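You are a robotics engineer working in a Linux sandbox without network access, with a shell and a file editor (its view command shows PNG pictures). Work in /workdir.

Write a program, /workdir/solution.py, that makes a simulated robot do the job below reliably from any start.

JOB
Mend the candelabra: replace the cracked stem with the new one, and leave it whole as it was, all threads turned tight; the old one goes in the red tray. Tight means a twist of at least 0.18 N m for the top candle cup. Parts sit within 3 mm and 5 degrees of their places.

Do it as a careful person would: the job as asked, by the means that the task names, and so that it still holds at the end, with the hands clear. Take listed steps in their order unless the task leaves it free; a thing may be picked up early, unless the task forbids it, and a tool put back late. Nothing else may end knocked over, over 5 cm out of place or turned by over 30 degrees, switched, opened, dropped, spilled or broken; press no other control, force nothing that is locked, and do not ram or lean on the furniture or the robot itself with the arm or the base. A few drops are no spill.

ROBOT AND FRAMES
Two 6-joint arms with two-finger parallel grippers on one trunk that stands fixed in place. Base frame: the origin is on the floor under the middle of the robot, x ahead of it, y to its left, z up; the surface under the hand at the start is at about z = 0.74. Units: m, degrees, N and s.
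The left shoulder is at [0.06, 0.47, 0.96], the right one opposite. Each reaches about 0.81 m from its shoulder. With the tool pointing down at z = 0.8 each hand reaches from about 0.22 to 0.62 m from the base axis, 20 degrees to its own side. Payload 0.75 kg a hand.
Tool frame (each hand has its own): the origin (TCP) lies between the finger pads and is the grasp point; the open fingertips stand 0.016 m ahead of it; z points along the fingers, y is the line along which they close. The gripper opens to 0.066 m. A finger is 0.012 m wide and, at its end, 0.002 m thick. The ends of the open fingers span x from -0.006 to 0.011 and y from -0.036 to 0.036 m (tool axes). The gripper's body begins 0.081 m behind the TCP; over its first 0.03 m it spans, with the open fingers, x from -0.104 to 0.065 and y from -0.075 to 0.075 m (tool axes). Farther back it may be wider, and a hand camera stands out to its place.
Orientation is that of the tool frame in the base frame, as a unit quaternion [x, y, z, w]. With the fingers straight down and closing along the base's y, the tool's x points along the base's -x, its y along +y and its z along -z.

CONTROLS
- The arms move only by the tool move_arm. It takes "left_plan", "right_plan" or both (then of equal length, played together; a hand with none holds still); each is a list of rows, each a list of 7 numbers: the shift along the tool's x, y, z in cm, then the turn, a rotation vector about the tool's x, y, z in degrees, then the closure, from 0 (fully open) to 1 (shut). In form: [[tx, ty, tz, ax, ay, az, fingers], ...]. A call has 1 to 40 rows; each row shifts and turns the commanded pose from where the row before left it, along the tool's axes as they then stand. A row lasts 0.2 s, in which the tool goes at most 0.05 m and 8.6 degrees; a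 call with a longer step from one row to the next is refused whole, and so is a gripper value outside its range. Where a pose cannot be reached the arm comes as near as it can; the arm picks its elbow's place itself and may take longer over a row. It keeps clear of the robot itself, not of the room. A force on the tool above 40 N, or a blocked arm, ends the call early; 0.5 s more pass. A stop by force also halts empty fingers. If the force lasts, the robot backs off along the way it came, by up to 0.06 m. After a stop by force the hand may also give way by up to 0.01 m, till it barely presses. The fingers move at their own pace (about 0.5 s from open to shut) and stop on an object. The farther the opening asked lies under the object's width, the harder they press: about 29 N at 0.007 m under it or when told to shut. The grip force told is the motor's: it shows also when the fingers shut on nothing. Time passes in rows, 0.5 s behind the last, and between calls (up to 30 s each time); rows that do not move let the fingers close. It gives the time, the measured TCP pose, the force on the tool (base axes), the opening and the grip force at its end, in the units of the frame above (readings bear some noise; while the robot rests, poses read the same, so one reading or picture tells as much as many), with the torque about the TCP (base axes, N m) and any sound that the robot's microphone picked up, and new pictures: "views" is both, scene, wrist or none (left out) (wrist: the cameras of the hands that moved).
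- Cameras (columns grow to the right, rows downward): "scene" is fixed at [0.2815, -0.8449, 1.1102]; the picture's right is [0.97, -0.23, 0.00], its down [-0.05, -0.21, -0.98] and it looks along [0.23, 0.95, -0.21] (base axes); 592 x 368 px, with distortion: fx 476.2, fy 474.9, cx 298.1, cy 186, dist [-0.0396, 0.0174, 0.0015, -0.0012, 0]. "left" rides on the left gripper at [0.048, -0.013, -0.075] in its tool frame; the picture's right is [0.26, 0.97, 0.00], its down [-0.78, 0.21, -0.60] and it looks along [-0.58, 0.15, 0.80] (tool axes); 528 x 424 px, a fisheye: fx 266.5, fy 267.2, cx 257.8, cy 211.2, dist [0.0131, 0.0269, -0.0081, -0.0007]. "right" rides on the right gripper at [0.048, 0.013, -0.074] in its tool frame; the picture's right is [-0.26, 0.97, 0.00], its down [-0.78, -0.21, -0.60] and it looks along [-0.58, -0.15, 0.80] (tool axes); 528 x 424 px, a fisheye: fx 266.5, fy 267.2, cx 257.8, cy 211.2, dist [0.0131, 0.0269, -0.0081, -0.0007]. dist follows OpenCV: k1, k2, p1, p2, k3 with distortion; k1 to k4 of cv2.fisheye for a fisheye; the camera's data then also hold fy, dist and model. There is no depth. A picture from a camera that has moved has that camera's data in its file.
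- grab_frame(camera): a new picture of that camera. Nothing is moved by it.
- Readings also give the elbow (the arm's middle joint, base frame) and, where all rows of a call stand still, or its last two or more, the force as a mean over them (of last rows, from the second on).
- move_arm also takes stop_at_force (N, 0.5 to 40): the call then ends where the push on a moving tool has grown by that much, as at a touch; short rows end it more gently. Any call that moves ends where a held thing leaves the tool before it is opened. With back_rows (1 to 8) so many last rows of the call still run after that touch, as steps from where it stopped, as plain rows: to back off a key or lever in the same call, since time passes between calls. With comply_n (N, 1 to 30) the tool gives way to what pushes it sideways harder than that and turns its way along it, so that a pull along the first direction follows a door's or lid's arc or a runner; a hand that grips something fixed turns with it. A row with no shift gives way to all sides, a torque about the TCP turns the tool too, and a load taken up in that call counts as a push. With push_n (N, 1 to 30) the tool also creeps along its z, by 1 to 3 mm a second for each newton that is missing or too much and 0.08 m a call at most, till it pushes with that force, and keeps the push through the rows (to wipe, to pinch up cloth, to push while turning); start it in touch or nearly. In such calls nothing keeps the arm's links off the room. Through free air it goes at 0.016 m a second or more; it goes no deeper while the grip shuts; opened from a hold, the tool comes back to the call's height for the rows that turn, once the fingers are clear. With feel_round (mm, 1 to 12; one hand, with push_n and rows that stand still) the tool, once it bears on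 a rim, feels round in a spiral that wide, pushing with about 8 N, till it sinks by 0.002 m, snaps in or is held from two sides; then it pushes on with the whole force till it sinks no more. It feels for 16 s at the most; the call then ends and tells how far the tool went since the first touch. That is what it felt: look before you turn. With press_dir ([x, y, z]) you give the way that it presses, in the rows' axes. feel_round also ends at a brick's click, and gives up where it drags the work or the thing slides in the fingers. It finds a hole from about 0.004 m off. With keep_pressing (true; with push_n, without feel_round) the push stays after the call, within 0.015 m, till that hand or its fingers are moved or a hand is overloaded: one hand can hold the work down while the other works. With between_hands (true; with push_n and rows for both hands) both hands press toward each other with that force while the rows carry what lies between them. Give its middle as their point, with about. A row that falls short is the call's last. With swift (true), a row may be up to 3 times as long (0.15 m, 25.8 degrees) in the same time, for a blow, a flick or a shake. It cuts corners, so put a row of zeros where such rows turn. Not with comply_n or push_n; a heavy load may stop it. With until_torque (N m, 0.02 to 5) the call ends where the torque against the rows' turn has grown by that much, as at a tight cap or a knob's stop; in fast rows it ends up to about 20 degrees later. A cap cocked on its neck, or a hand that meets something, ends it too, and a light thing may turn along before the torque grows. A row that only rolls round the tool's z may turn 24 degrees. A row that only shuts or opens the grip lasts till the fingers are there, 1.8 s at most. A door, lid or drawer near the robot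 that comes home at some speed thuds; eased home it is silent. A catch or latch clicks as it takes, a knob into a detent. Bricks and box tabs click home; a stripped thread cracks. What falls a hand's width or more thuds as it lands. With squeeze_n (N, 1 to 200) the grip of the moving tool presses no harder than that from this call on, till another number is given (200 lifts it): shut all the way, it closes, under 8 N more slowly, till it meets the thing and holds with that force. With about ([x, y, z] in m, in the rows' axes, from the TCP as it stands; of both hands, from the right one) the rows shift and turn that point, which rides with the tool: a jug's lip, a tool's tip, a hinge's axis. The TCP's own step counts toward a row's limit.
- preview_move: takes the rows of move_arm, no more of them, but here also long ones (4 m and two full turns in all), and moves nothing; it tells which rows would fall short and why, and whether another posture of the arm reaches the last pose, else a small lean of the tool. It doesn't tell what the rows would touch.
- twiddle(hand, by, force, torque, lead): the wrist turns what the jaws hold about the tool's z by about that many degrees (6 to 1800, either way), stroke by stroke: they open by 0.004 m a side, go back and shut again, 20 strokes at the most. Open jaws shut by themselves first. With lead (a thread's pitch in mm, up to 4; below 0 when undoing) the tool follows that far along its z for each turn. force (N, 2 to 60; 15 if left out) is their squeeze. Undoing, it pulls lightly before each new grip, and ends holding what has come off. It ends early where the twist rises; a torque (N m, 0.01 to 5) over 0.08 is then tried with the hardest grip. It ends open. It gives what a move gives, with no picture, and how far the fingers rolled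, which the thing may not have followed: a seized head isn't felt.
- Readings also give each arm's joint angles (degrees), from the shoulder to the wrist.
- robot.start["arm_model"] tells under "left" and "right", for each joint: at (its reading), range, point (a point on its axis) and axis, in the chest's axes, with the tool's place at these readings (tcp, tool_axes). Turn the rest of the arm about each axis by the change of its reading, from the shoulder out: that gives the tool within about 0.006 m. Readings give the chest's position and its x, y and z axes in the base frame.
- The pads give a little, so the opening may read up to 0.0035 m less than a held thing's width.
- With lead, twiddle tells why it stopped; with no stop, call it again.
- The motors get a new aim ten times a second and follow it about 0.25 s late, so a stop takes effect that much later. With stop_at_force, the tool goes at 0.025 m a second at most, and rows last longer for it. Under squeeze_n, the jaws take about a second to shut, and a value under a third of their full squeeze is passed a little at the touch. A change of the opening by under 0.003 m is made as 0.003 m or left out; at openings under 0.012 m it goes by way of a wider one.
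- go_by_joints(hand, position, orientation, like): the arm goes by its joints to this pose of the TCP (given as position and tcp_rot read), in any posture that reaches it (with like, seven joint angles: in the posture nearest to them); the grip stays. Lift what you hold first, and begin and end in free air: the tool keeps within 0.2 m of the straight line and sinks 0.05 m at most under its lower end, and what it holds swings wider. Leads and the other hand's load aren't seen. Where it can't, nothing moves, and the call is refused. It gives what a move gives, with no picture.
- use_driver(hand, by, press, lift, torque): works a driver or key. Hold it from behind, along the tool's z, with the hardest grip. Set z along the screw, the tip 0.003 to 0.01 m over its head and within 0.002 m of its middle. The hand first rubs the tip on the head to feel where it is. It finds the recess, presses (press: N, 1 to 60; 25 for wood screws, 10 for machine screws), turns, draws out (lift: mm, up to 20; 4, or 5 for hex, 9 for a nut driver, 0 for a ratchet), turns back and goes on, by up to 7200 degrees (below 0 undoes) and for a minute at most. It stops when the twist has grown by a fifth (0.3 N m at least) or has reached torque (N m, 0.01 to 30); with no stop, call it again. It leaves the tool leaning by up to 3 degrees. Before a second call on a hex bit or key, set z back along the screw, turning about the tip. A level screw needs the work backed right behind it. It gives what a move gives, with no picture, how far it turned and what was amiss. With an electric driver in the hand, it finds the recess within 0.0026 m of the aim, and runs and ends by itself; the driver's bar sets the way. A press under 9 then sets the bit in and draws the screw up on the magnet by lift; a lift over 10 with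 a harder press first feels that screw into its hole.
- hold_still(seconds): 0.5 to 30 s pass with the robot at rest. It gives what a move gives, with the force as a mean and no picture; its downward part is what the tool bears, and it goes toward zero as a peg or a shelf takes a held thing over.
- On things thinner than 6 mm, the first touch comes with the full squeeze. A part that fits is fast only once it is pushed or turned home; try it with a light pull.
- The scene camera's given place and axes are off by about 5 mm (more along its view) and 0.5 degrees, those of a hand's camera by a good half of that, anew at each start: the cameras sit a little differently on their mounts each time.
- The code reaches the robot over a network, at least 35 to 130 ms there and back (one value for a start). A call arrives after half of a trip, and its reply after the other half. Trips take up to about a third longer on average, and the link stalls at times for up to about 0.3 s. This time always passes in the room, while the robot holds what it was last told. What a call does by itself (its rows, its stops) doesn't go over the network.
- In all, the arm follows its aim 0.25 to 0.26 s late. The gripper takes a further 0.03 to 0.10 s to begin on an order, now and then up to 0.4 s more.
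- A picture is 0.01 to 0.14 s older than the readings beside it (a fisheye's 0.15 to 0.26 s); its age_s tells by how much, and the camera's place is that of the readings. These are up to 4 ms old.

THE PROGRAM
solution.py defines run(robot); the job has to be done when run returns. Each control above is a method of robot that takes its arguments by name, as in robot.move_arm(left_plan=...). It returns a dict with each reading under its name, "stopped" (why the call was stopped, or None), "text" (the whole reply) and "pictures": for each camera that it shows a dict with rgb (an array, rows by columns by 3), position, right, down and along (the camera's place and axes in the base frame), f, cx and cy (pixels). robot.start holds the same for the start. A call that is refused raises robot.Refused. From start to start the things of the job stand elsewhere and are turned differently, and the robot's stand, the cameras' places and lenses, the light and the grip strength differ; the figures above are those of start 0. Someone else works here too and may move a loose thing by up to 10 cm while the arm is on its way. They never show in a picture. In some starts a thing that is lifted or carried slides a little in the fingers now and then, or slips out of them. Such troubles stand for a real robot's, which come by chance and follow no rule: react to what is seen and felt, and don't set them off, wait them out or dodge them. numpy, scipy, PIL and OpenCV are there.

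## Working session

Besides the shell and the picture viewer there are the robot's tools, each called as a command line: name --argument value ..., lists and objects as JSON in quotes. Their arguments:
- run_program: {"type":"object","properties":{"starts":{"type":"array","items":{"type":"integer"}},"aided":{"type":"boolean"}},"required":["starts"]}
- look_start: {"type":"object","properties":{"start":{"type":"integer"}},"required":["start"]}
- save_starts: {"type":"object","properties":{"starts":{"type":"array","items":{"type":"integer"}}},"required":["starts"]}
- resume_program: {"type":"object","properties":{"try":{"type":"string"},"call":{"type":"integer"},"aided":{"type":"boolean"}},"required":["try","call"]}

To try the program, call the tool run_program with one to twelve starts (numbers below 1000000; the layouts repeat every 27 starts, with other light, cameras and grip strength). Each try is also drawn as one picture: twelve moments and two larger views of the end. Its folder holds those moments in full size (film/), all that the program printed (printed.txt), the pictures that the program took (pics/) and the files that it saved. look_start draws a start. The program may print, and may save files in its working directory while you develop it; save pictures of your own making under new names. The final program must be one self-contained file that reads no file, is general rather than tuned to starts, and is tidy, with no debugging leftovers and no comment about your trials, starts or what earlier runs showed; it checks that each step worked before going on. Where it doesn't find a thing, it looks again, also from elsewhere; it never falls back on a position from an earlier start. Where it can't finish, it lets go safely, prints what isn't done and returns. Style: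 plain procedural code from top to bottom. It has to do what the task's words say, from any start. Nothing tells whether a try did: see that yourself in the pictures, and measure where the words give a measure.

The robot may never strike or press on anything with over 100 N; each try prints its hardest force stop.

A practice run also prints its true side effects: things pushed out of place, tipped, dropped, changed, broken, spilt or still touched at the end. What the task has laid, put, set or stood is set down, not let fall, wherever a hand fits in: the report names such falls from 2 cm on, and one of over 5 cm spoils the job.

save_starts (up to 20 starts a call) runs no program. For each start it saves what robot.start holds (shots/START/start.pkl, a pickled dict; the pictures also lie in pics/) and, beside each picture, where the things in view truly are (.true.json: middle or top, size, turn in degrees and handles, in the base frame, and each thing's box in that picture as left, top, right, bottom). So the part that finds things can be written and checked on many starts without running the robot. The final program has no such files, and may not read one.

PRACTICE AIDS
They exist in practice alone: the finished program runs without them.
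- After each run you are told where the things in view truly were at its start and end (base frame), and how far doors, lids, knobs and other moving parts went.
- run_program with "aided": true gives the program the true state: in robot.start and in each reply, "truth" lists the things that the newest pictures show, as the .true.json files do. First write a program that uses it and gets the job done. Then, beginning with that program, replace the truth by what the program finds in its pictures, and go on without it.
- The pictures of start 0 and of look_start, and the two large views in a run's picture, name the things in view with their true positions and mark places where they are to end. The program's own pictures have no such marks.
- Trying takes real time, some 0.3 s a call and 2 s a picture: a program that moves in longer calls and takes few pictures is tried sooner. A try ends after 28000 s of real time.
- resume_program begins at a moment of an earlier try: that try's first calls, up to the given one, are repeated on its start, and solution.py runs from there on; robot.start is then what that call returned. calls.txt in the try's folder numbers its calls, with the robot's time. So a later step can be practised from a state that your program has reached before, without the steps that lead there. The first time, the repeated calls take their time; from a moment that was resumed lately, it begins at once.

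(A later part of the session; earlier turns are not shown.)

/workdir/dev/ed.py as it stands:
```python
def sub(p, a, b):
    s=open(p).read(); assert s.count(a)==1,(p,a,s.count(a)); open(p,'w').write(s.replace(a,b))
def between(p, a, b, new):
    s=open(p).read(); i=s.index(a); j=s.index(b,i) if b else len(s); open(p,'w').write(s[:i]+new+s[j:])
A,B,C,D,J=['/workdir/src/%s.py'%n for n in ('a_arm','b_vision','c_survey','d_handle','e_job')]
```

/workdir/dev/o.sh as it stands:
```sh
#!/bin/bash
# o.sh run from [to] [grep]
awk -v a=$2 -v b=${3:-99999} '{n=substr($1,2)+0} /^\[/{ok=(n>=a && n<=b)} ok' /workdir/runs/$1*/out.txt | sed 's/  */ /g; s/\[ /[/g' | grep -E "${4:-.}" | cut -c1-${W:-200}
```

```bash
cd /workdir; dev/o.sh 023 0 9999 'OFFSET|STEP|!!|Setb|COMES|WRENCH|PLAN|MISSING \[.+\]|^[A-Z]'
```

```text
[0 0s] STEP 0 call 0 prepare ['new stem']
[25 43s] PLAN foot [375.9 351.8] relay [315. 165.] [('new ', np.False_, [529, 382]), ('coll', False, [380, 480]), ('arm ', False, [460, 200]), ('ball', False, [405, 125]), ('drip', False, [385, 35]), 
[25 43s] STEP 1 call 25 loosen ['candle cup']
[55 79s] WRENCH [0.08 0.12 0.12 0.13 0.1 0.09 0.07 0.07 0.11 0.08 0.06 0.08 0.08 0.07 0.07]
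[92 149s] STEP 2 call 92 put_aside ['candle cup']
Setback: the candle cup is not between the fingers.
[124 194s] PLAN foot [374.6 366.7] relay [315. 165.] [('new ', np.False_, [529, 382]), ('coll', False, [560, 250]), ('arm ', False, [460, 205]), ('ball', False, [385, 50]), ('drip', False, [325, -20])
Setback: the candle cup is not between the fingers.
[155 241s] PLAN foot [371. 365.6] relay [315. 165.] [('new ', np.False_, [529, 382]), ('coll', False, [560, 250]), ('arm ', False, [460, 205]), ('ball', False, [385, 50]), ('drip', False, [325, -20]),
[170 268s] COMES True
[180 289s] STEP 3 call 180 put_aside ['drip pan']
[200 322s] STEP 4 call 200 put_aside ['ball']
[221 357s] STEP 5 call 221 put_aside ['arm piece']
[224 362s] MISSING ['ball', 'drip pan']
[238 380s] PLAN foot [371.7 371.2] relay [295. 185.] [('new ', np.False_, [529, 382]), ('coll', False, [555, 245]), ('arm ', False, [450, 205]), ('ball', np.False_, [388, 46]), ('drip', np.False_, [32
[264 439s] STEP 6 call 264 put_aside ['collar']
[267 444s] MISSING ['drip pan']
[281 462s] PLAN foot [370.8 358.5] relay [290. 190.] [('new ', np.False_, [529, 382]), ('coll', False, [555, 245]), ('arm ', np.False_, [453, 203]), ('ball', np.False_, [388, 46]), ('drip', np.False_,
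[298 494s] STEP 7 call 298 discard ['cracked stem']
[301 499s] MISSING ['drip pan']
[315 517s] PLAN foot [370.9 358.6] relay [295. 185.] [('new ', np.False_, [529, 382]), ('coll', np.False_, [558, 242]), ('arm ', np.False_, [453, 203]), ('ball', np.False_, [388, 46]), ('drip', np.Fal
Setback: the fingers did not close on the cracked stem.
[332 547s] MISSING ['drip pan']
[346 565s] PLAN foot [370.4 358.5] relay [295. 185.] [('crac', False, [295, 185]), ('new ', np.False_, [529, 382]), ('coll', np.False_, [558, 242]), ('arm ', np.False_, [453, 203]), ('ball', np.False_
[348 570s] MISSING ['drip pan']
[362 588s] PLAN foot [371.1 358.3] relay [295. 185.] [('crac', False, [295, 185]), ('new ', np.False_, [529, 382]), ('coll', np.False_, [558, 242]), ('arm ', np.False_, [453, 203]), ('ball', np.False_
[372 606s] !! stopped in row 1 (left hand): the held thing left the tool; the commanded pose is now the measured one ['stopped in row 1 (left hand): the held thing left the tool; the commanded pose is
Setback: the left arm was stopped in row 1 (left hand): the held thing left the tool; the commanded pose is now the measured one.
[393 636s] PLAN foot [370.7 358.7] relay [295. 185.] [('crac', False, [295, 185]), ('new ', np.False_, [529, 382]), ('coll', np.False_, [558, 242]), ('arm ', np.False_, [453, 203]), ('ball', np.False_
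Setback: the fingers did not close on the cracked stem.
[412 671s] MISSING ['drip pan']
[426 689s] PLAN foot [371.3 358.9] relay [295. 185.] [('crac', np.True_, [465, 465]), ('new ', np.False_, [529, 382]), ('coll', np.False_, [558, 242]), ('arm ', np.False_, [453, 203]), ('ball', np.Fal
[428 694s] MISSING ['cracked stem', 'drip pan']
[442 712s] PLAN foot [370.9 358.6] relay [295. 185.] [('crac', np.True_, [465, 465]), ('new ', np.False_, [529, 382]), ('coll', np.False_, [558, 242]), ('arm ', np.False_, [453, 203]), ('ball', np.Fal
Setback: the fingers did not close on the cracked stem.
[487 793s] PLAN foot [370.4 360.9] relay [310. 195.] [('crac', np.True_, [470, 95]), ('new ', np.False_, [529, 382]), ('coll', np.False_, [558, 242]), ('arm ', np.False_, [453, 203]), ('ball', np.Fals
Setback: the cracked stem is not where it was.
Stopped: there were too many setbacks. Not done: put the cracked stem in the tray, put on the new stem, put on the collar, put on the arm piece, put on the ball, put on the drip pan, put on the candle
```

View /workdir/runs/023_start71/film.png

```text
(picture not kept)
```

```bash
cd /workdir
dev/o.sh 023 25 112 'fit|TRUTH|gap l 0|Setb' | sed -E 's/(stem|collar|ball|piece|pan) [0-9][^;]*;?//g' | head -50
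```

```text
[25 43s] fit#17 r brass9 [374.8 352.3 740. ] tilt [0. 0.] yaw 0 sc 0.00 sup 0.00 n 0
[25 43s] fit#18 r brass9 [376.2 351.7 740.1] tilt [-0. 0.7] yaw 0 sc 0.65 sup 0.95 n 152
[25 43s] fit#19 r brass9 [376.5 352.1 740.4] tilt [-0.2 0.6] yaw 0 sc 0.59 sup 0.91 n 128
[25 43s] fit#20 r brass9 [376. 351.1 741. ] tilt [-0.2 -0. ] yaw -0 sc 0.60 sup 0.97 n 36
[25 43s] fit#21 l brass9 [374.8 352.2 743.9] tilt [-0.2 0.2] yaw 0 sc 0.66 sup 0.84 n 180
[25 43s] fit#22 l brass9 [375.8 352.4 742.5] tilt [-0.2 0.2] yaw -0 sc 0.74 sup 0.91 n 56
[25 43s] fit#23 l brass9 [375.5 352.3 744.2] tilt [-0.3 0.2] yaw -1 sc 0.79 sup 0.86 n 77
[25 43s] fit#24 l brass9 [374.8 352.3 740. ] tilt [0. 0.] yaw 0 sc 0.00 sup 0.00 n 0
[25 43s] fit#25 l brass9 [375.7 351.9 741.6] tilt [0.5 0.4] yaw -4 sc 0.69 sup 0.75 n 106
[25 43s] fit#26 r brass9 [377.3 353.7 739.1] tilt [-0.4 0.3] yaw 0 sc 0.64 sup 0.82 n 265
[25 43s] fit#27 r brass9 [376. 352.9 739.2] tilt [-0.1 0.5] yaw 1 sc 0.68 sup 0.92 n 224
[25 43s] fit#28 l brass9 [376.7 354.1 743.9] tilt [-1.2 -0.1] yaw -1 sc 0.85 sup 0.95 n 59
[25 43s] fit#29 l brass9 [375.2 353.1 744.2] tilt [-0.2 0.1] yaw -2 sc 0.65 sup 0.83 n 278
[25 43s] fit#30 r brass9 [375.9 351.8 741.6] tilt [0. 0.] yaw 0 sc 0.00 sup 0.00 n 0
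[25 43s] fit#31 r brass9 [376. 350.1 741.3] tilt [0. 0.7] yaw 0 sc 0.65 sup 0.95 n 152
[25 43s] fit#32 r brass9 [376. 351.1 741.6] tilt [-0.1 0.6] yaw 0 sc 0.59 sup 0.90 n 128
[25 43s] fit#33 r brass9 [375.5 351.5 741.9] tilt [-0.2 -0. ] yaw 0 sc 0.60 sup 1.00 n 36
[25 43s] fit#34 l brass9 [375.7 350.8 742.4] tilt [-0.1 0.3] yaw 0 sc 0.66 sup 0.82 n 181
[25 43s] fit#35 l brass9 [375.8 350.9 741.9] tilt [-0.3 0.3] yaw -0 sc 0.74 sup 0.91 n 56
[25 43s] fit#36 l brass9 [376. 351. 742.6] tilt [-0.3 0.5] yaw -2 sc 0.79 sup 0.85 n 77
[25 43s] fit#37 l brass9 [375.9 351.8 741.6] tilt [0. 0.] yaw 0 sc 0.00 sup 0.00 n 0
[25 43s] fit#38 l brass9 [373.6 349.9 743.4] tilt [0.6 0.5] yaw -5 sc 0.69 sup 0.77 n 104
[25 43s] fit#39 r brass9 [377.3 353.1 740.9] tilt [-0.3 0.2] yaw 0 sc 0.64 sup 0.82 n 265
[25 43s] fit#40 r brass9 [375.8 351.7 741. ] tilt [-0. 0.5] yaw 2 sc 0.68 sup 0.90 n 224
[25 43s] fit#41 l brass9 [376.4 352.8 743.7] tilt [-1.2 -0. ] yaw -1 sc 0.85 sup 0.95 n 59
[25 43s] fit#42 l brass9 [375.3 351.9 744.1] tilt [-0.4 0.2] yaw -2 sc 0.65 sup 0.85 n 278
[25 43s] fit#43 r blue1 [533.9 388.1 740.4] tilt [-0. 0.] yaw 0 sc 0.67 sup 0.84 n 50
[25 43s] fit#44 l blue1 [529.9 382.7 735.4] tilt [-0. -0.] yaw 1 sc 0.67 sup 0.77 n 47
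[25 43s] fit#45 l blue1 [518.2 383.4 748.3] tilt [-0. -0.] yaw 0 sc 0.11 sup 0.42 n 49
[25 43s] fit#46 l blue1 [535.7 397.9 733.7] tilt [-0. 0.] yaw 1 sc 0.19 sup 0.33 n 42
[25 43s] fit#47 r blue1 [542.1 396.6 737.5] tilt [-0. 0.] yaw 0 sc 0.65 sup 0.74 n 49
[25 43s] fit#48 l blue1 [545.5 399.9 730.8] tilt [-0. 0.] yaw -0 sc 0.16 sup 0.35 n 46
[25 43s] fit#49 r blue1 [528.8 383.3 742.4] tilt [-0. 0.] yaw -1 sc 0.64 sup 0.94 n 51
[25 43s] fit#50 l blue1 [528.5 382.4 738.1] tilt [-0. -0.] yaw -0 sc 0.66 sup 0.76 n 47
[25 43s] fit#51 l blue1 [517.7 383.3 748.4] tilt [-0. -0.] yaw 0 sc 0.11 sup 0.44 n 50
[25 43s] fit#52 r blue1 [410.8 410.5 739.5] tilt [0. -0.] yaw -0 sc 0.52 sup 0.56 n 57
[25 43s] fit#53 l blue1 [401.6 427.3 740.3] tilt [-0. -0.] yaw 0 sc 0.06 sup 0.25 n 52
[25 43s] fit#54 r blue1 [402.7 414. 729.9] tilt [-0. -0.] yaw -0 sc 0.27 sup 0.35 n 40
[25 43s] fit#55 l blue1 [633.8 551.5 737.4] tilt [-0. 0.] yaw -0 sc 0.23 sup 0.37 n 44
[25 43s] fit#56 l blue1 [639.8 548. 756.3] tilt [0. -0.] yaw 0 sc 0.26 sup 0.41 n 41
[25 43s] fit#57 l blue1 [628.3 551.1 737.6] tilt [0. 0.] yaw 0 sc 0.24 sup 0.42 n 40
[25 43s] fit#58 r red1 [561.5 8.7 741.4] tilt [-0.2 -0. ] yaw 25 sc 0.85 sup 0.90 n 100
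[25 43s] fit#59 r red1 [560.1 8.8 742.2] tilt [-0.1 0. ] yaw 25 sc 0.85 sup 0.97 n 86
[25 43s] fit#60 l red1 [557.8 6. 746.1] tilt [0. 0.1] yaw 25 sc 0.82 sup 0.99 n 83
[25 43s] fit#61 r red1 [571.7 14.7 734.3] tilt [0.2 0.1] yaw 24 sc 0.81 sup 0.78 n 96
[25 43s] fit#62 l red1 [584.5 -16.7 727.5] tilt [0.1 -0.1] yaw 25 sc 0.75 sup 0.73 n 77
[25 43s] fit#63 r red1 [575.7 17.5 740. ] tilt [0. -0.] yaw 25 sc 0.60 sup 0.66 n 75
[25 43s] fit#64 r red1 [563.6 9.9 740. ] tilt [-0.2 -0. ] yaw 25 sc 0.86 sup 0.73 n 99
[25 43s] fit#65 l red1 [557.7 6.3 746.3] tilt [0. 0.1] yaw 24 sc 0.82 sup 0.99 n 83
[25 43s] fit#66 r red1 [560.4 9.2 741.8] tilt [-0.1 0. ] yaw 25 sc 0.86 sup 0.95 n 85
```

```bash
cd /workdir; dev/o.sh 023 26 104 'fit.*brass3|TRUTH|gap l 0|Setb' | sed -E 's/(stem|collar|ball|piece|pan) [0-9][^;]*;?//g'; dev/o.sh 023 125 135 'fit.*brass3';  dev/o.sh 023 160 175 | grep -v 'fit.*\(blue\|red\)'| sed -E 's/(stem|collar|ball|piece|pan) [0-9][^;]*;?//g'; dev/o.sh 023 316 327
```

```text
[27 52s] fit#73 l brass3 [381.3 350.5 907.5] tilt [-0.4 -0.5] yaw 0 sc 0.81 sup 0.67 n 92
[30 56s] fit#74 l brass3 [379.2 351.8 907.6] tilt [0.1 0.1] yaw 1 sc 0.59 sup 0.41 n 142
[32 58s] fit#75 l brass3 [378. 349.4 908. ] tilt [0.3 0.4] yaw -1 sc 0.65 sup 0.33 n 143
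[36 63s] gap l 0 -> 24.9 [378.8 348.4 933.8]
[57 82s] TRUTH    cup 375 349 933 y80 t0
[57 82s] fit#76 l brass3 [372.9 350.2 908.2] tilt [-0.4 0.2] yaw 62 sc 0.61 sup 0.51 n 129
[59 85s] gap l 0 -> 25.5 [372.4 351.6 934.6]
[63 93s] TRUTH foot 374 350 833 y21 t0;     cup 374 350 934 y32 t0; 
[63 93s] fit#77 l brass3 [372.7 351.3 909.2] tilt [-0.8 0.1] yaw 14 sc 0.62 sup 0.56 n 137
[66 98s] gap l 0 -> 25.5 [371.8 352.4 935.8]
[70 106s] TRUTH foot 374 351 833 y23 t0;     cup 374 351 935 y-12 t0; 
[70 106s] fit#78 l brass3 [372.7 352.4 910.8] tilt [-0.6 0.1] yaw -31 sc 0.63 sup 0.56 n 138
[71 108s] gap l 0 -> 25.8 [372.2 353.5 935.7]
[75 116s] TRUTH foot 373 352 833 y24 t0;     cup 373 352 936 y-59 t0; 
[75 116s] fit#79 l brass3 [372.5 352.9 912.4] tilt [-0.8 0.1] yaw -76 sc 0.60 sup 0.53 n 142
[77 120s] gap l 0 -> 25.8 [370.3 354.5 938.3]
[81 128s] TRUTH foot 373 353 833 y25 t0;     cup 373 353 937 y-122 t0; 
[81 128s] fit#80 l brass3 [371.7 355.2 912.7] tilt [-0.4 -0.2] yaw -120 sc 0.63 sup 0.61 n 140
[84 132s] gap l 0 -> 25.8 [369.9 355.6 938.6]
[88 140s] TRUTH foot 373 355 833 y27 t0;     cup 373 355 938 y174 t0; 
[88 140s] fit#81 l brass3 [371.6 355.7 913.9] tilt [-0.5 0.2] yaw -165 sc 0.60 sup 0.58 n 142
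[89 143s] gap l 0 -> 25.5 [370.4 357. 939.5]
[95 152s] TRUTH foot 372 355 833 y27 t0;     cup 372 355 940 y128 t0; 
[97 155s] fit#83 l brass3 [374.4 357.8 912.6] tilt [1. -0.2] yaw 148 sc 0.76 sup 0.61 n 94
[100 158s] fit#84 l brass3 [381.7 357.5 911. ] tilt [-0.1 -0.1] yaw 150 sc 0.54 sup 0.31 n 130
[103 162s] fit#85 l brass3 [389.1 358.2 910.4] tilt [0.2 -0.2] yaw 149 sc 0.36 sup 0.25 n 148
Setback: the candle cup is not between the fingers.
[128 202s] fit#124 l brass3 [379.1 355.7 913.8] tilt [-0.5 -0.2] yaw -0 sc 0.79 sup 0.65 n 97
[131 206s] fit#125 l brass3 [381.3 357.9 910. ] tilt [-0.6 -0. ] yaw -3 sc 0.56 sup 0.40 n 135
[134 210s] fit#126 l brass3 [389.4 359. 910. ] tilt [0.1 -0.2] yaw -1 sc 0.39 sup 0.24 n 148
[160 252s] mv l 3 [378. 355.5 974.8] err [-0.7 0.6 -3.2] q [-1. 74. -0.] F [0.4 0.1 -0.3] gap 66.1
[161 254s] mv l 4 [377.8 355. 942.4] err [-1. 0.2 -0.6] q [-1. 67. -0.] F [-0.6 -0.3 -1.1] gap 66.1
[162 254s] fit#166 l brass3 [375.8 357.9 915.1] tilt [0.4 0.1] yaw -1 sc 0.58 sup 0.50 n 163
[163 255s] mv l 1 [378. 356.8 941.5] err [-0.3 -0.6 0.4] q [-1. 67. -0.] F [-1.4 0.7 -0.2] gap 66.1
[164 257s] roll 156.72 lag 0.55 [378.4 356.7 941.6] F [0.1 -0.3 0.2] Tr 0.05 gap 66.1
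[165 257s] fit#167 l brass3 [370.4 356.3 915.2] tilt [-0.6 0.1] yaw -2 sc 0.63 sup 0.56 n 154
[166 259s] mv l 1 [369.6 355.9 939.5] err [0.9 -0.6 -1.6] q [-1. 67. 157.] F [1.2 -0.9 -1.8] gap 66.1
[167 262s] gap l 0 -> 25.5 [370.7 357.5 939.9]
[168 266s] roll -157.14 lag -0.6 [371.3 359.5 940.8] F [2. 0.2 0.3] Tr -0.02 gap 25.5
[169 267s] gap l 0 -> 25.2 [371.3 359.5 940.8]
[170 268s] mv l 3 [375.1 357.7 947.8] err [1.2 -0.8 1.8] q [-1. 67. -158.] F [0.7 -0.2 -0.6] gap 25.2
[170 268s] COMES True
[171 270s] mv l 5 [376.9 357.2 976.4] err [1.6 -0.4 1.7] q [-1. 72. -158.] F [2.3 -0.5 0.2] gap 25.2
[172 272s] roll -0.42 lag 0.18 [376.7 357. 976.4] F [0.9 -0.7 -0.7] Tr -0.01 gap 25.2
[173 274s] mv l 1 [376.2 357. 1000.3] err [-0.5 -0. 0.3] q [-1. 77. 0.] F [-1.7 0. -1.4] gap 25.2
[174 276s] mv l 7 [399.4 136.7 998.8] err [-0.4 1.4 -1.2] q [-1. 87. -0.] F [-1.1 1.9 -0.9] gap 25.2
[175 279s] mv l 9 [397.3 136. 832.4] err [-2.4 0.7 -2.3] q [-1. 60. -0.] F [1. -0.9 -2.1] gap 25.2
[316 522s] mv l 6 [315.9 378. 1002.3] err [-0.7 -0.1 2.3] q [0. 1. -1.] F [0. 0.1 -0.8] gap 66.1
[317 525s] mv l 13 [320.1 380.8 848.6] err [3.4 2.8 17.4] q [-1. -77. 0.] F [-1.3 0.5 2.6] gap 66.1
[318 525s] fit#329 l blue1 [373.6 357.6 768.6] tilt [0.4 -0.2] yaw -1 sc 0.68 sup 0.86 n 112
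[319 527s] mv l 4 [345.1 370. 837.7] err [5.3 0.3 16. ] q [-1. -75. 0.] F [-0.5 0.5 -3.6] gap 66.1
[320 530s] mv l 6 [376. 357.8 822.2] err [6.3 -1.3 15.4] q [-1. -73. 0.] F [-1.1 -1.2 -4.5] gap 66.1
[321 530s] fit#330 l blue1 [371.4 357.6 767.4] tilt [-0.1 0.8] yaw 1 sc 0.57 sup 0.79 n 207
[322 531s] mv l 1 [376. 355.2 829. ] err [3.7 0. 11.9] q [-1. -73. 0.] F [-1.5 0. -4.5] gap 66.1
[323 532s] mv l 1 [378.2 354.6 830.2] err [6. -1.2 12.8] q [-1. -73. 0.] F [-0.3 0.1 -5.9] gap 66.1
[324 534s] mv l 1 [375.7 356.8 828.4] err [3.6 -0.4 12.1] q [-1. -73. -0.] F [-1. 0.6 -2.7] gap 66.1
[325 535s] gap l 0 -> 43.4 [376. 356.3 829.1]
Setback: the fingers did not close on the cracked stem.
[326 536s] gap r 66.0 -> 66.1 [413.8 -283.5 1062.5]
[327 537s] mv r 1 [412.5 -284.2 1059.2] err [-0.7 -2. -0.8] q [-2. 63. 2.] F [-1.1 -0.1 -1.3] gap 66.1
```

```bash
cd /workdir && wc -l src/*.py && cat src/a_arm.py
```

```text
  292 src/a_arm.py
  375 src/b_vision.py
  324 src/c_survey.py
  339 src/d_handle.py
  155 src/e_job.py
 1485 total
from types import SimpleNamespace as Record

import cv2
import numpy as np
from scipy.optimize import least_squares
from scipy.spatial import ConvexHull
from scipy.spatial.transform import Rotation


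class GiveUp(Exception):
    """The job cannot be finished."""


class Setback(Exception):
    """A step went wrong and may be tried again."""


# ---------------------------------------------------------------- geometry

UP = np.array([0.0, 0.0, 1.0])
FLAT = np.array([1.0, 1.0, 0.0])
UPRIGHT = np.eye(3)
MM = 0.001
DEG = np.pi / 180


def norm(v):
    return np.linalg.norm(v, axis=-1)


def unit(v):
    return v / (norm(v)[..., None] + 1e-12)


def rot_x(a):
    return np.array([[1, 0, 0], [0, np.cos(a), -np.sin(a)], [0, np.sin(a), np.cos(a)]])


def rot_y(a):
    return np.array([[np.cos(a), 0, np.sin(a)], [0, 1, 0], [-np.sin(a), 0, np.cos(a)]])


def rot_z(a):
    return np.array([[np.cos(a), -np.sin(a), 0], [np.sin(a), np.cos(a), 0], [0, 0, 1]])


def turned(vector):
    return Rotation.from_rotvec(vector).as_matrix()


def turn_of(rot):
    return Rotation.from_matrix(rot).as_rotvec()


def heading(angle):
    return np.array([np.cos(angle), np.sin(angle), 0.0])


def bearing(v):
    return np.arctan2(v[1], v[0])


def wrapped(angle, period=2 * np.pi):
    return (angle + period / 2) % period - period / 2


def at_height(pos, z):
    return np.array([pos[0], pos[1], z])


# ---------------------------------------------------------------- kinematics

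UPPER_ARM = np.array([0.0596, 0.0, 0.30])
FOREARM = 0.30
HAND = 0.1997
WRIST_REACH = 0.584
JOINTS = [0, 1, 3, 4, 5, 6]
JOINT_SIGNS = {"left": np.array([-1, 1, 1, -1, 1, -1]), "right": np.ones(6)}


def chain(arm, q):
    """TCP pose at joint angles q, and a point on and the direction of each joint axis."""
    upper = rot_z(q[0]) @ rot_y(q[1])
    elbow = arm.shoulder + upper @ UPPER_ARM
    fore = upper @ rot_y(q[2] - np.pi / 2) @ rot_x(q[3])
    wrist = elbow + FOREARM * fore[:, 0]
    hand = fore @ rot_y(q[4]) @ rot_x(q[5])
    points = np.array([arm.shoulder, arm.shoulder, elbow, wrist, wrist, wrist])
    axes = np.array([UP, upper[:, 1], upper[:, 1], fore[:, 0], fore[:, 1], hand[:, 0]])
    return wrist + HAND * hand[:, 0], hand @ rot_y(np.pi / 2), points, axes


def joints_near(arm, pos, rot, seed, damping=0.008, rounds=3):
    """Joint angles near the seed for a TCP pose, by damped least squares."""
    q = seed.copy()
    weight = np.array([1, 1, 1, 0.12, 0.12, 0.12])
    for _ in range(rounds):
        tcp, axes_now, points, axes = chain(arm, q)
        slope = np.hstack([np.cross(axes, tcp - points), axes]) * weight
        miss = np.r_[pos - tcp, turn_of(rot @ axes_now.T)] * weight
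        q += np.linalg.solve(slope @ slope.T + damping ** 2 * np.eye(6), slope @ miss + damping ** 2 * (seed - q))
    return q


def stretch(arm, pos, rot):
    """Distance from shoulder to wrist that a TCP pose needs."""
    return norm(pos - HAND * rot[:, 2] - arm.shoulder)


def joints_for(arm, pos, rot):
    """Elbow-up joint angles for a TCP pose."""
    wrist = pos - HAND * rot[:, 2] - arm.shoulder
    span, upper, bend = norm(wrist), norm(UPPER_ARM), np.arctan2(UPPER_ARM[0], UPPER_ARM[2])
    at_shoulder = np.arccos(np.clip((upper ** 2 + span ** 2 - FOREARM ** 2) / (2 * upper * span), -1, 1))
    at_elbow = np.arccos(np.clip((upper ** 2 + FOREARM ** 2 - span ** 2) / (2 * upper * FOREARM), -1, 1))
    shoulder = np.pi / 2 - bend - np.arcsin(wrist[2] / span) - at_shoulder
    elbow = np.pi + bend - at_elbow
    rest = (rot_z(bearing(wrist)) @ rot_y(shoulder + elbow - np.pi / 2)).T @ rot @ rot_y(-np.pi / 2)
    usual = 0.4 * arm.posture[3]
    twist = usual + wrapped(np.arctan2(rest[1, 0], -rest[2, 0]) - usual, np.pi)
    rest = rot_x(twist).T @ rest
    return np.array([bearing(wrist), shoulder, elbow, twist,
                     np.arctan2(-rest[2, 0], rest[0, 0]), np.arctan2(-rest[1, 2], rest[1, 1])])


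def facing(arm, pos, pitch, roll=0.0):
    """Tool axes that point away from the shoulder and pitch below level."""
    return rot_z(bearing(pos - arm.shoulder)) @ rot_y(np.pi / 2 + pitch) @ rot_z(roll)


def pose_for(arm, place, rot, point=np.zeros(3)):
    """The TCP pose that puts a point of the tool frame at a place, leaning the tool if the reach demands it."""
    sideways = np.cross(unit((place - arm.shoulder) * FLAT), UP)
    for lean in np.arange(0, 45, 0.2) * DEG:
        leant = turned(lean * sideways) @ rot
        if stretch(arm, place - leant @ point, leant) <= WRIST_REACH:
            return place - leant @ point, leant
    raise GiveUp("a place is out of the %s arm's reach" % arm.name)


# ---------------------------------------------------------------- moving

OPENING = 0.066
SAG = 1.55 * DEG  # of a joint, for each metre of lever
STIFFNESS = np.array([43, 265, 227, 78, 37, 10.4])  # of the joints, in N m for each radian


def read_pose(reply, name):
    return np.array(reply[name + "_position"]), Rotation.from_quat(reply[name + "_tcp_rot"]).as_matrix()


def new_arm(robot, name):
    """What is known of one arm; the joint offsets and the camera's mount are calibrated later."""
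    start, picture = robot.start, robot.start["pictures"][name]
    pos, rot = read_pose(start, name)
    camera = Rotation.from_matrix(np.column_stack([picture[k] for k in ("right", "down", "along")])).as_matrix()
    arm = Record(robot=robot, name=name, offset=np.zeros(6), closure=0.0, held=None,
                 shoulder=np.add(start["arm_model"][name]["point"][1], start["chest position"]),
                 eye=rot.T @ (picture["position"] - pos), eye_rot=rot.T @ camera)
    take_readings(arm, start)
    reset_aim(arm)
    arm.aim = arm.q + friction_lead(arm, arm.posture, np.zeros(6))
    return arm


def take_readings(arm, reply):
    """Update the joint readings and the corrected TCP pose of an arm."""
    coarse = np.array(reply[arm.name + "_joint angles"])[JOINTS] * JOINT_SIGNS[arm.name] * DEG
    arm.q = joints_near(arm, *read_pose(reply, arm.name), coarse, damping=0.15, rounds=1)
    arm.pos, arm.rot = chain(arm, arm.q + arm.offset)[:2]
    arm.gap = reply[arm.name + "_finger_gap"]
    arm.force = np.array(reply.get(arm.name + "_mean force", reply[arm.name + "_force"]))
    arm.torque = np.array(reply[arm.name + "_torque"])


def reset_aim(arm):
    """Take the joints to be commanded to where they read, as they are after a stop."""
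    arm.aim, arm.posture, arm.trim = arm.q, arm.q + arm.offset, np.zeros((2, 6))


def rows_between(arm, before, aim):
    """Rows of move_arm that take the commanded pose from one set of joint aims to the next."""
    (pos, rot), (new_pos, new_rot) = chain(arm, before)[:2], chain(arm, aim)[:2]
    shift, turn = 100 * rot.T @ (new_pos - pos), turn_of(rot.T @ new_rot) / DEG
    only_rolls = np.array_equal(before[:5], aim[:5])
    if norm(shift) > 4.9 or norm(turn) > (23.5 if only_rolls else 8.5):
        return rows_between(arm, before, (before + aim) / 2) + rows_between(arm, (before + aim) / 2, aim)
    return [np.r_[shift, turn, arm.closure].round(5).tolist()]


def send(arm, aims, **options):
    """Play joint aims with move_arm, and make sure that the arm got through with what it holds.

    Returns whether a torque limit among the options ended the move.
    """
    rows = [row for before, aim in zip([arm.aim, *aims], aims) for row in rows_between(arm, before, aim)]
    for first in range(0, len(rows), 40):
        reply = arm.robot.move_arm(**{arm.name + "_plan": rows[first:first + 40]}, **options)
        arm.aim = aims[-1]
        take_readings(arm, reply)
        if reply["stopped"]:
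            reset_aim(arm)
            break
    if arm.held and arm.gap < 0.6 * arm.held.width:
        lost, arm.held = arm.held, None
        raise Setback("the %s slipped out" % lost.name)
    if reply["stopped"] and "until_torque" not in options:
        raise Setback("the %s arm was %s" % (arm.name, reply["stopped"]))
    return bool(reply["stopped"])


def friction_lead(arm, q, way):
    """How far each joint's aim must be ahead to move it the given way (+1, -1, or 0 to rest)."""
    tcp, _, points, axes = chain(arm, q)
    elbow, wrist, tip = (np.array([points[2], points[3], tcp]) - arm.shoulder) @ heading(q[0])
    lever = 0.75 * wrist + 0.25 * tip
    band = np.array([0.14, 1.7 * lever + 0.5 * elbow, 0.24 + 0.9 * (lever - elbow), 0.08, 0.05 + 1.7 * abs(tip - wrist), 0.1]) * DEG
    sag = np.cross(axes, tcp - points) @ UP * SAG
    return sag + way * band + (1 + way) / 2 * arm.trim[0] + (1 - way) / 2 * arm.trim[1]


def follow(arm, path, learn=True):
    """Follow true joint angles from path[0] on, leading each joint by its friction, then let the joints rest."""
    aims, way = [], np.zeros(6)
    moves = np.ptp(path, axis=0) > 0.04 * DEG
    for before, q in zip(path, path[1:]):
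        way = np.sign(q - before) * moves
        aims.append(q - arm.offset + friction_lead(arm, q, way))
    aims += [aims[-1], path[-1] - arm.offset + friction_lead(arm, path[-1], 0 * way)]
    if min(path[0][4], path[-1][4]) < 10 * DEG and max(path[0][4], path[-1][4]) > -10 * DEG and len(path) > 3:
        aims += aims[-1:] * 4  # the hand sways for a while after the wrist has passed through straight
    arm.posture = path[-1]
    send(arm, aims)
    if learn:
        miss = np.clip(path[-1] - posture_now(arm), -0.6 * DEG, 0.6 * DEG)
        arm.trim = np.clip(arm.trim + miss * moves * (0.35 + 0.25 * np.array([way, -way])), -1.5 * DEG, 1.5 * DEG)


def posture_now(arm):
    return joints_near(arm, arm.pos, arm.rot, arm.posture)


def glide(arm, pos, rot, step=0.035, learn=True):
    """Move the TCP to a pose, at most step far in each row."""
    first = posture_now(arm)
    start, start_rot = arm.pos, chain(arm, arm.posture)[1]
    sweep = wrapped(bearing(pos - arm.shoulder) - bearing(start - arm.shoulder))
    turn = norm(turn_of(rot @ start_rot.T))
    last = joints_for(arm, pos, rot)
    if turn < 5 * DEG and max(abs(first[4]), abs(last[4])) < 45 * DEG and abs(first[3]) < 25 * DEG:
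        last = joints_near(arm, pos, rot, np.r_[last[:3], first[3], last[4], first[5]])
    count = int(max(norm(pos - start) / step, turn / (6 * DEG), abs(last - first).max() / (7 * DEG))) + 1
    path = [first]
    for part in np.arange(1, count + 1) / count:
        seed = first + part * (last - first)
        between = (1 - part) * (start - arm.shoulder) + part * rot_z(-sweep) @ (pos - arm.shoulder)
        axes = rot_z(part * sweep) @ start_rot
        axes = turned(part * turn_of(rot @ (rot_z(sweep) @ start_rot).T)) @ axes if turn < 5 * DEG else chain(arm, seed)[1]
        path.append(joints_near(arm, arm.shoulder + rot_z(part * sweep) @ between, axes, seed))
    follow(arm, path, learn)


def nudge(arm, shift, learn=True):
    """Shift the TCP a little with the three big joints alone."""
    first = posture_now(arm)
    tcp, _, points, axes = chain(arm, first)
    slope = np.cross(axes, tcp - points)[:3]
    change = np.linalg.solve(slope @ slope.T + 1e-4 * np.eye(3), slope @ shift)
    first[3:] = arm.posture[3:]
    follow(arm, [first, first + np.r_[change, 0, 0, 0]], learn)


def settle(arm, pos, within, height_within=2 * MM, tries=5):
    """Nudge the TCP until it reads close enough to pos."""
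    for _ in range(tries):
        miss = pos - arm.pos
        if norm(miss * FLAT) < within and abs(miss[2]) < height_within:
            return
        nudge(arm, miss)


def give(arm, force):
    """How far the joints' aims must be shifted for the hand to pull straight up with a force."""
    tcp, _, points, axes = chain(arm, arm.posture)
    return force * (np.cross(axes, tcp - points) @ UP) / STIFFNESS


def set_gap(arm, gap, squeeze=200):
    arm.closure = float(np.clip(1 - gap / OPENING, 0, 1))
    send(arm, [arm.aim], squeeze_n=squeeze)
```

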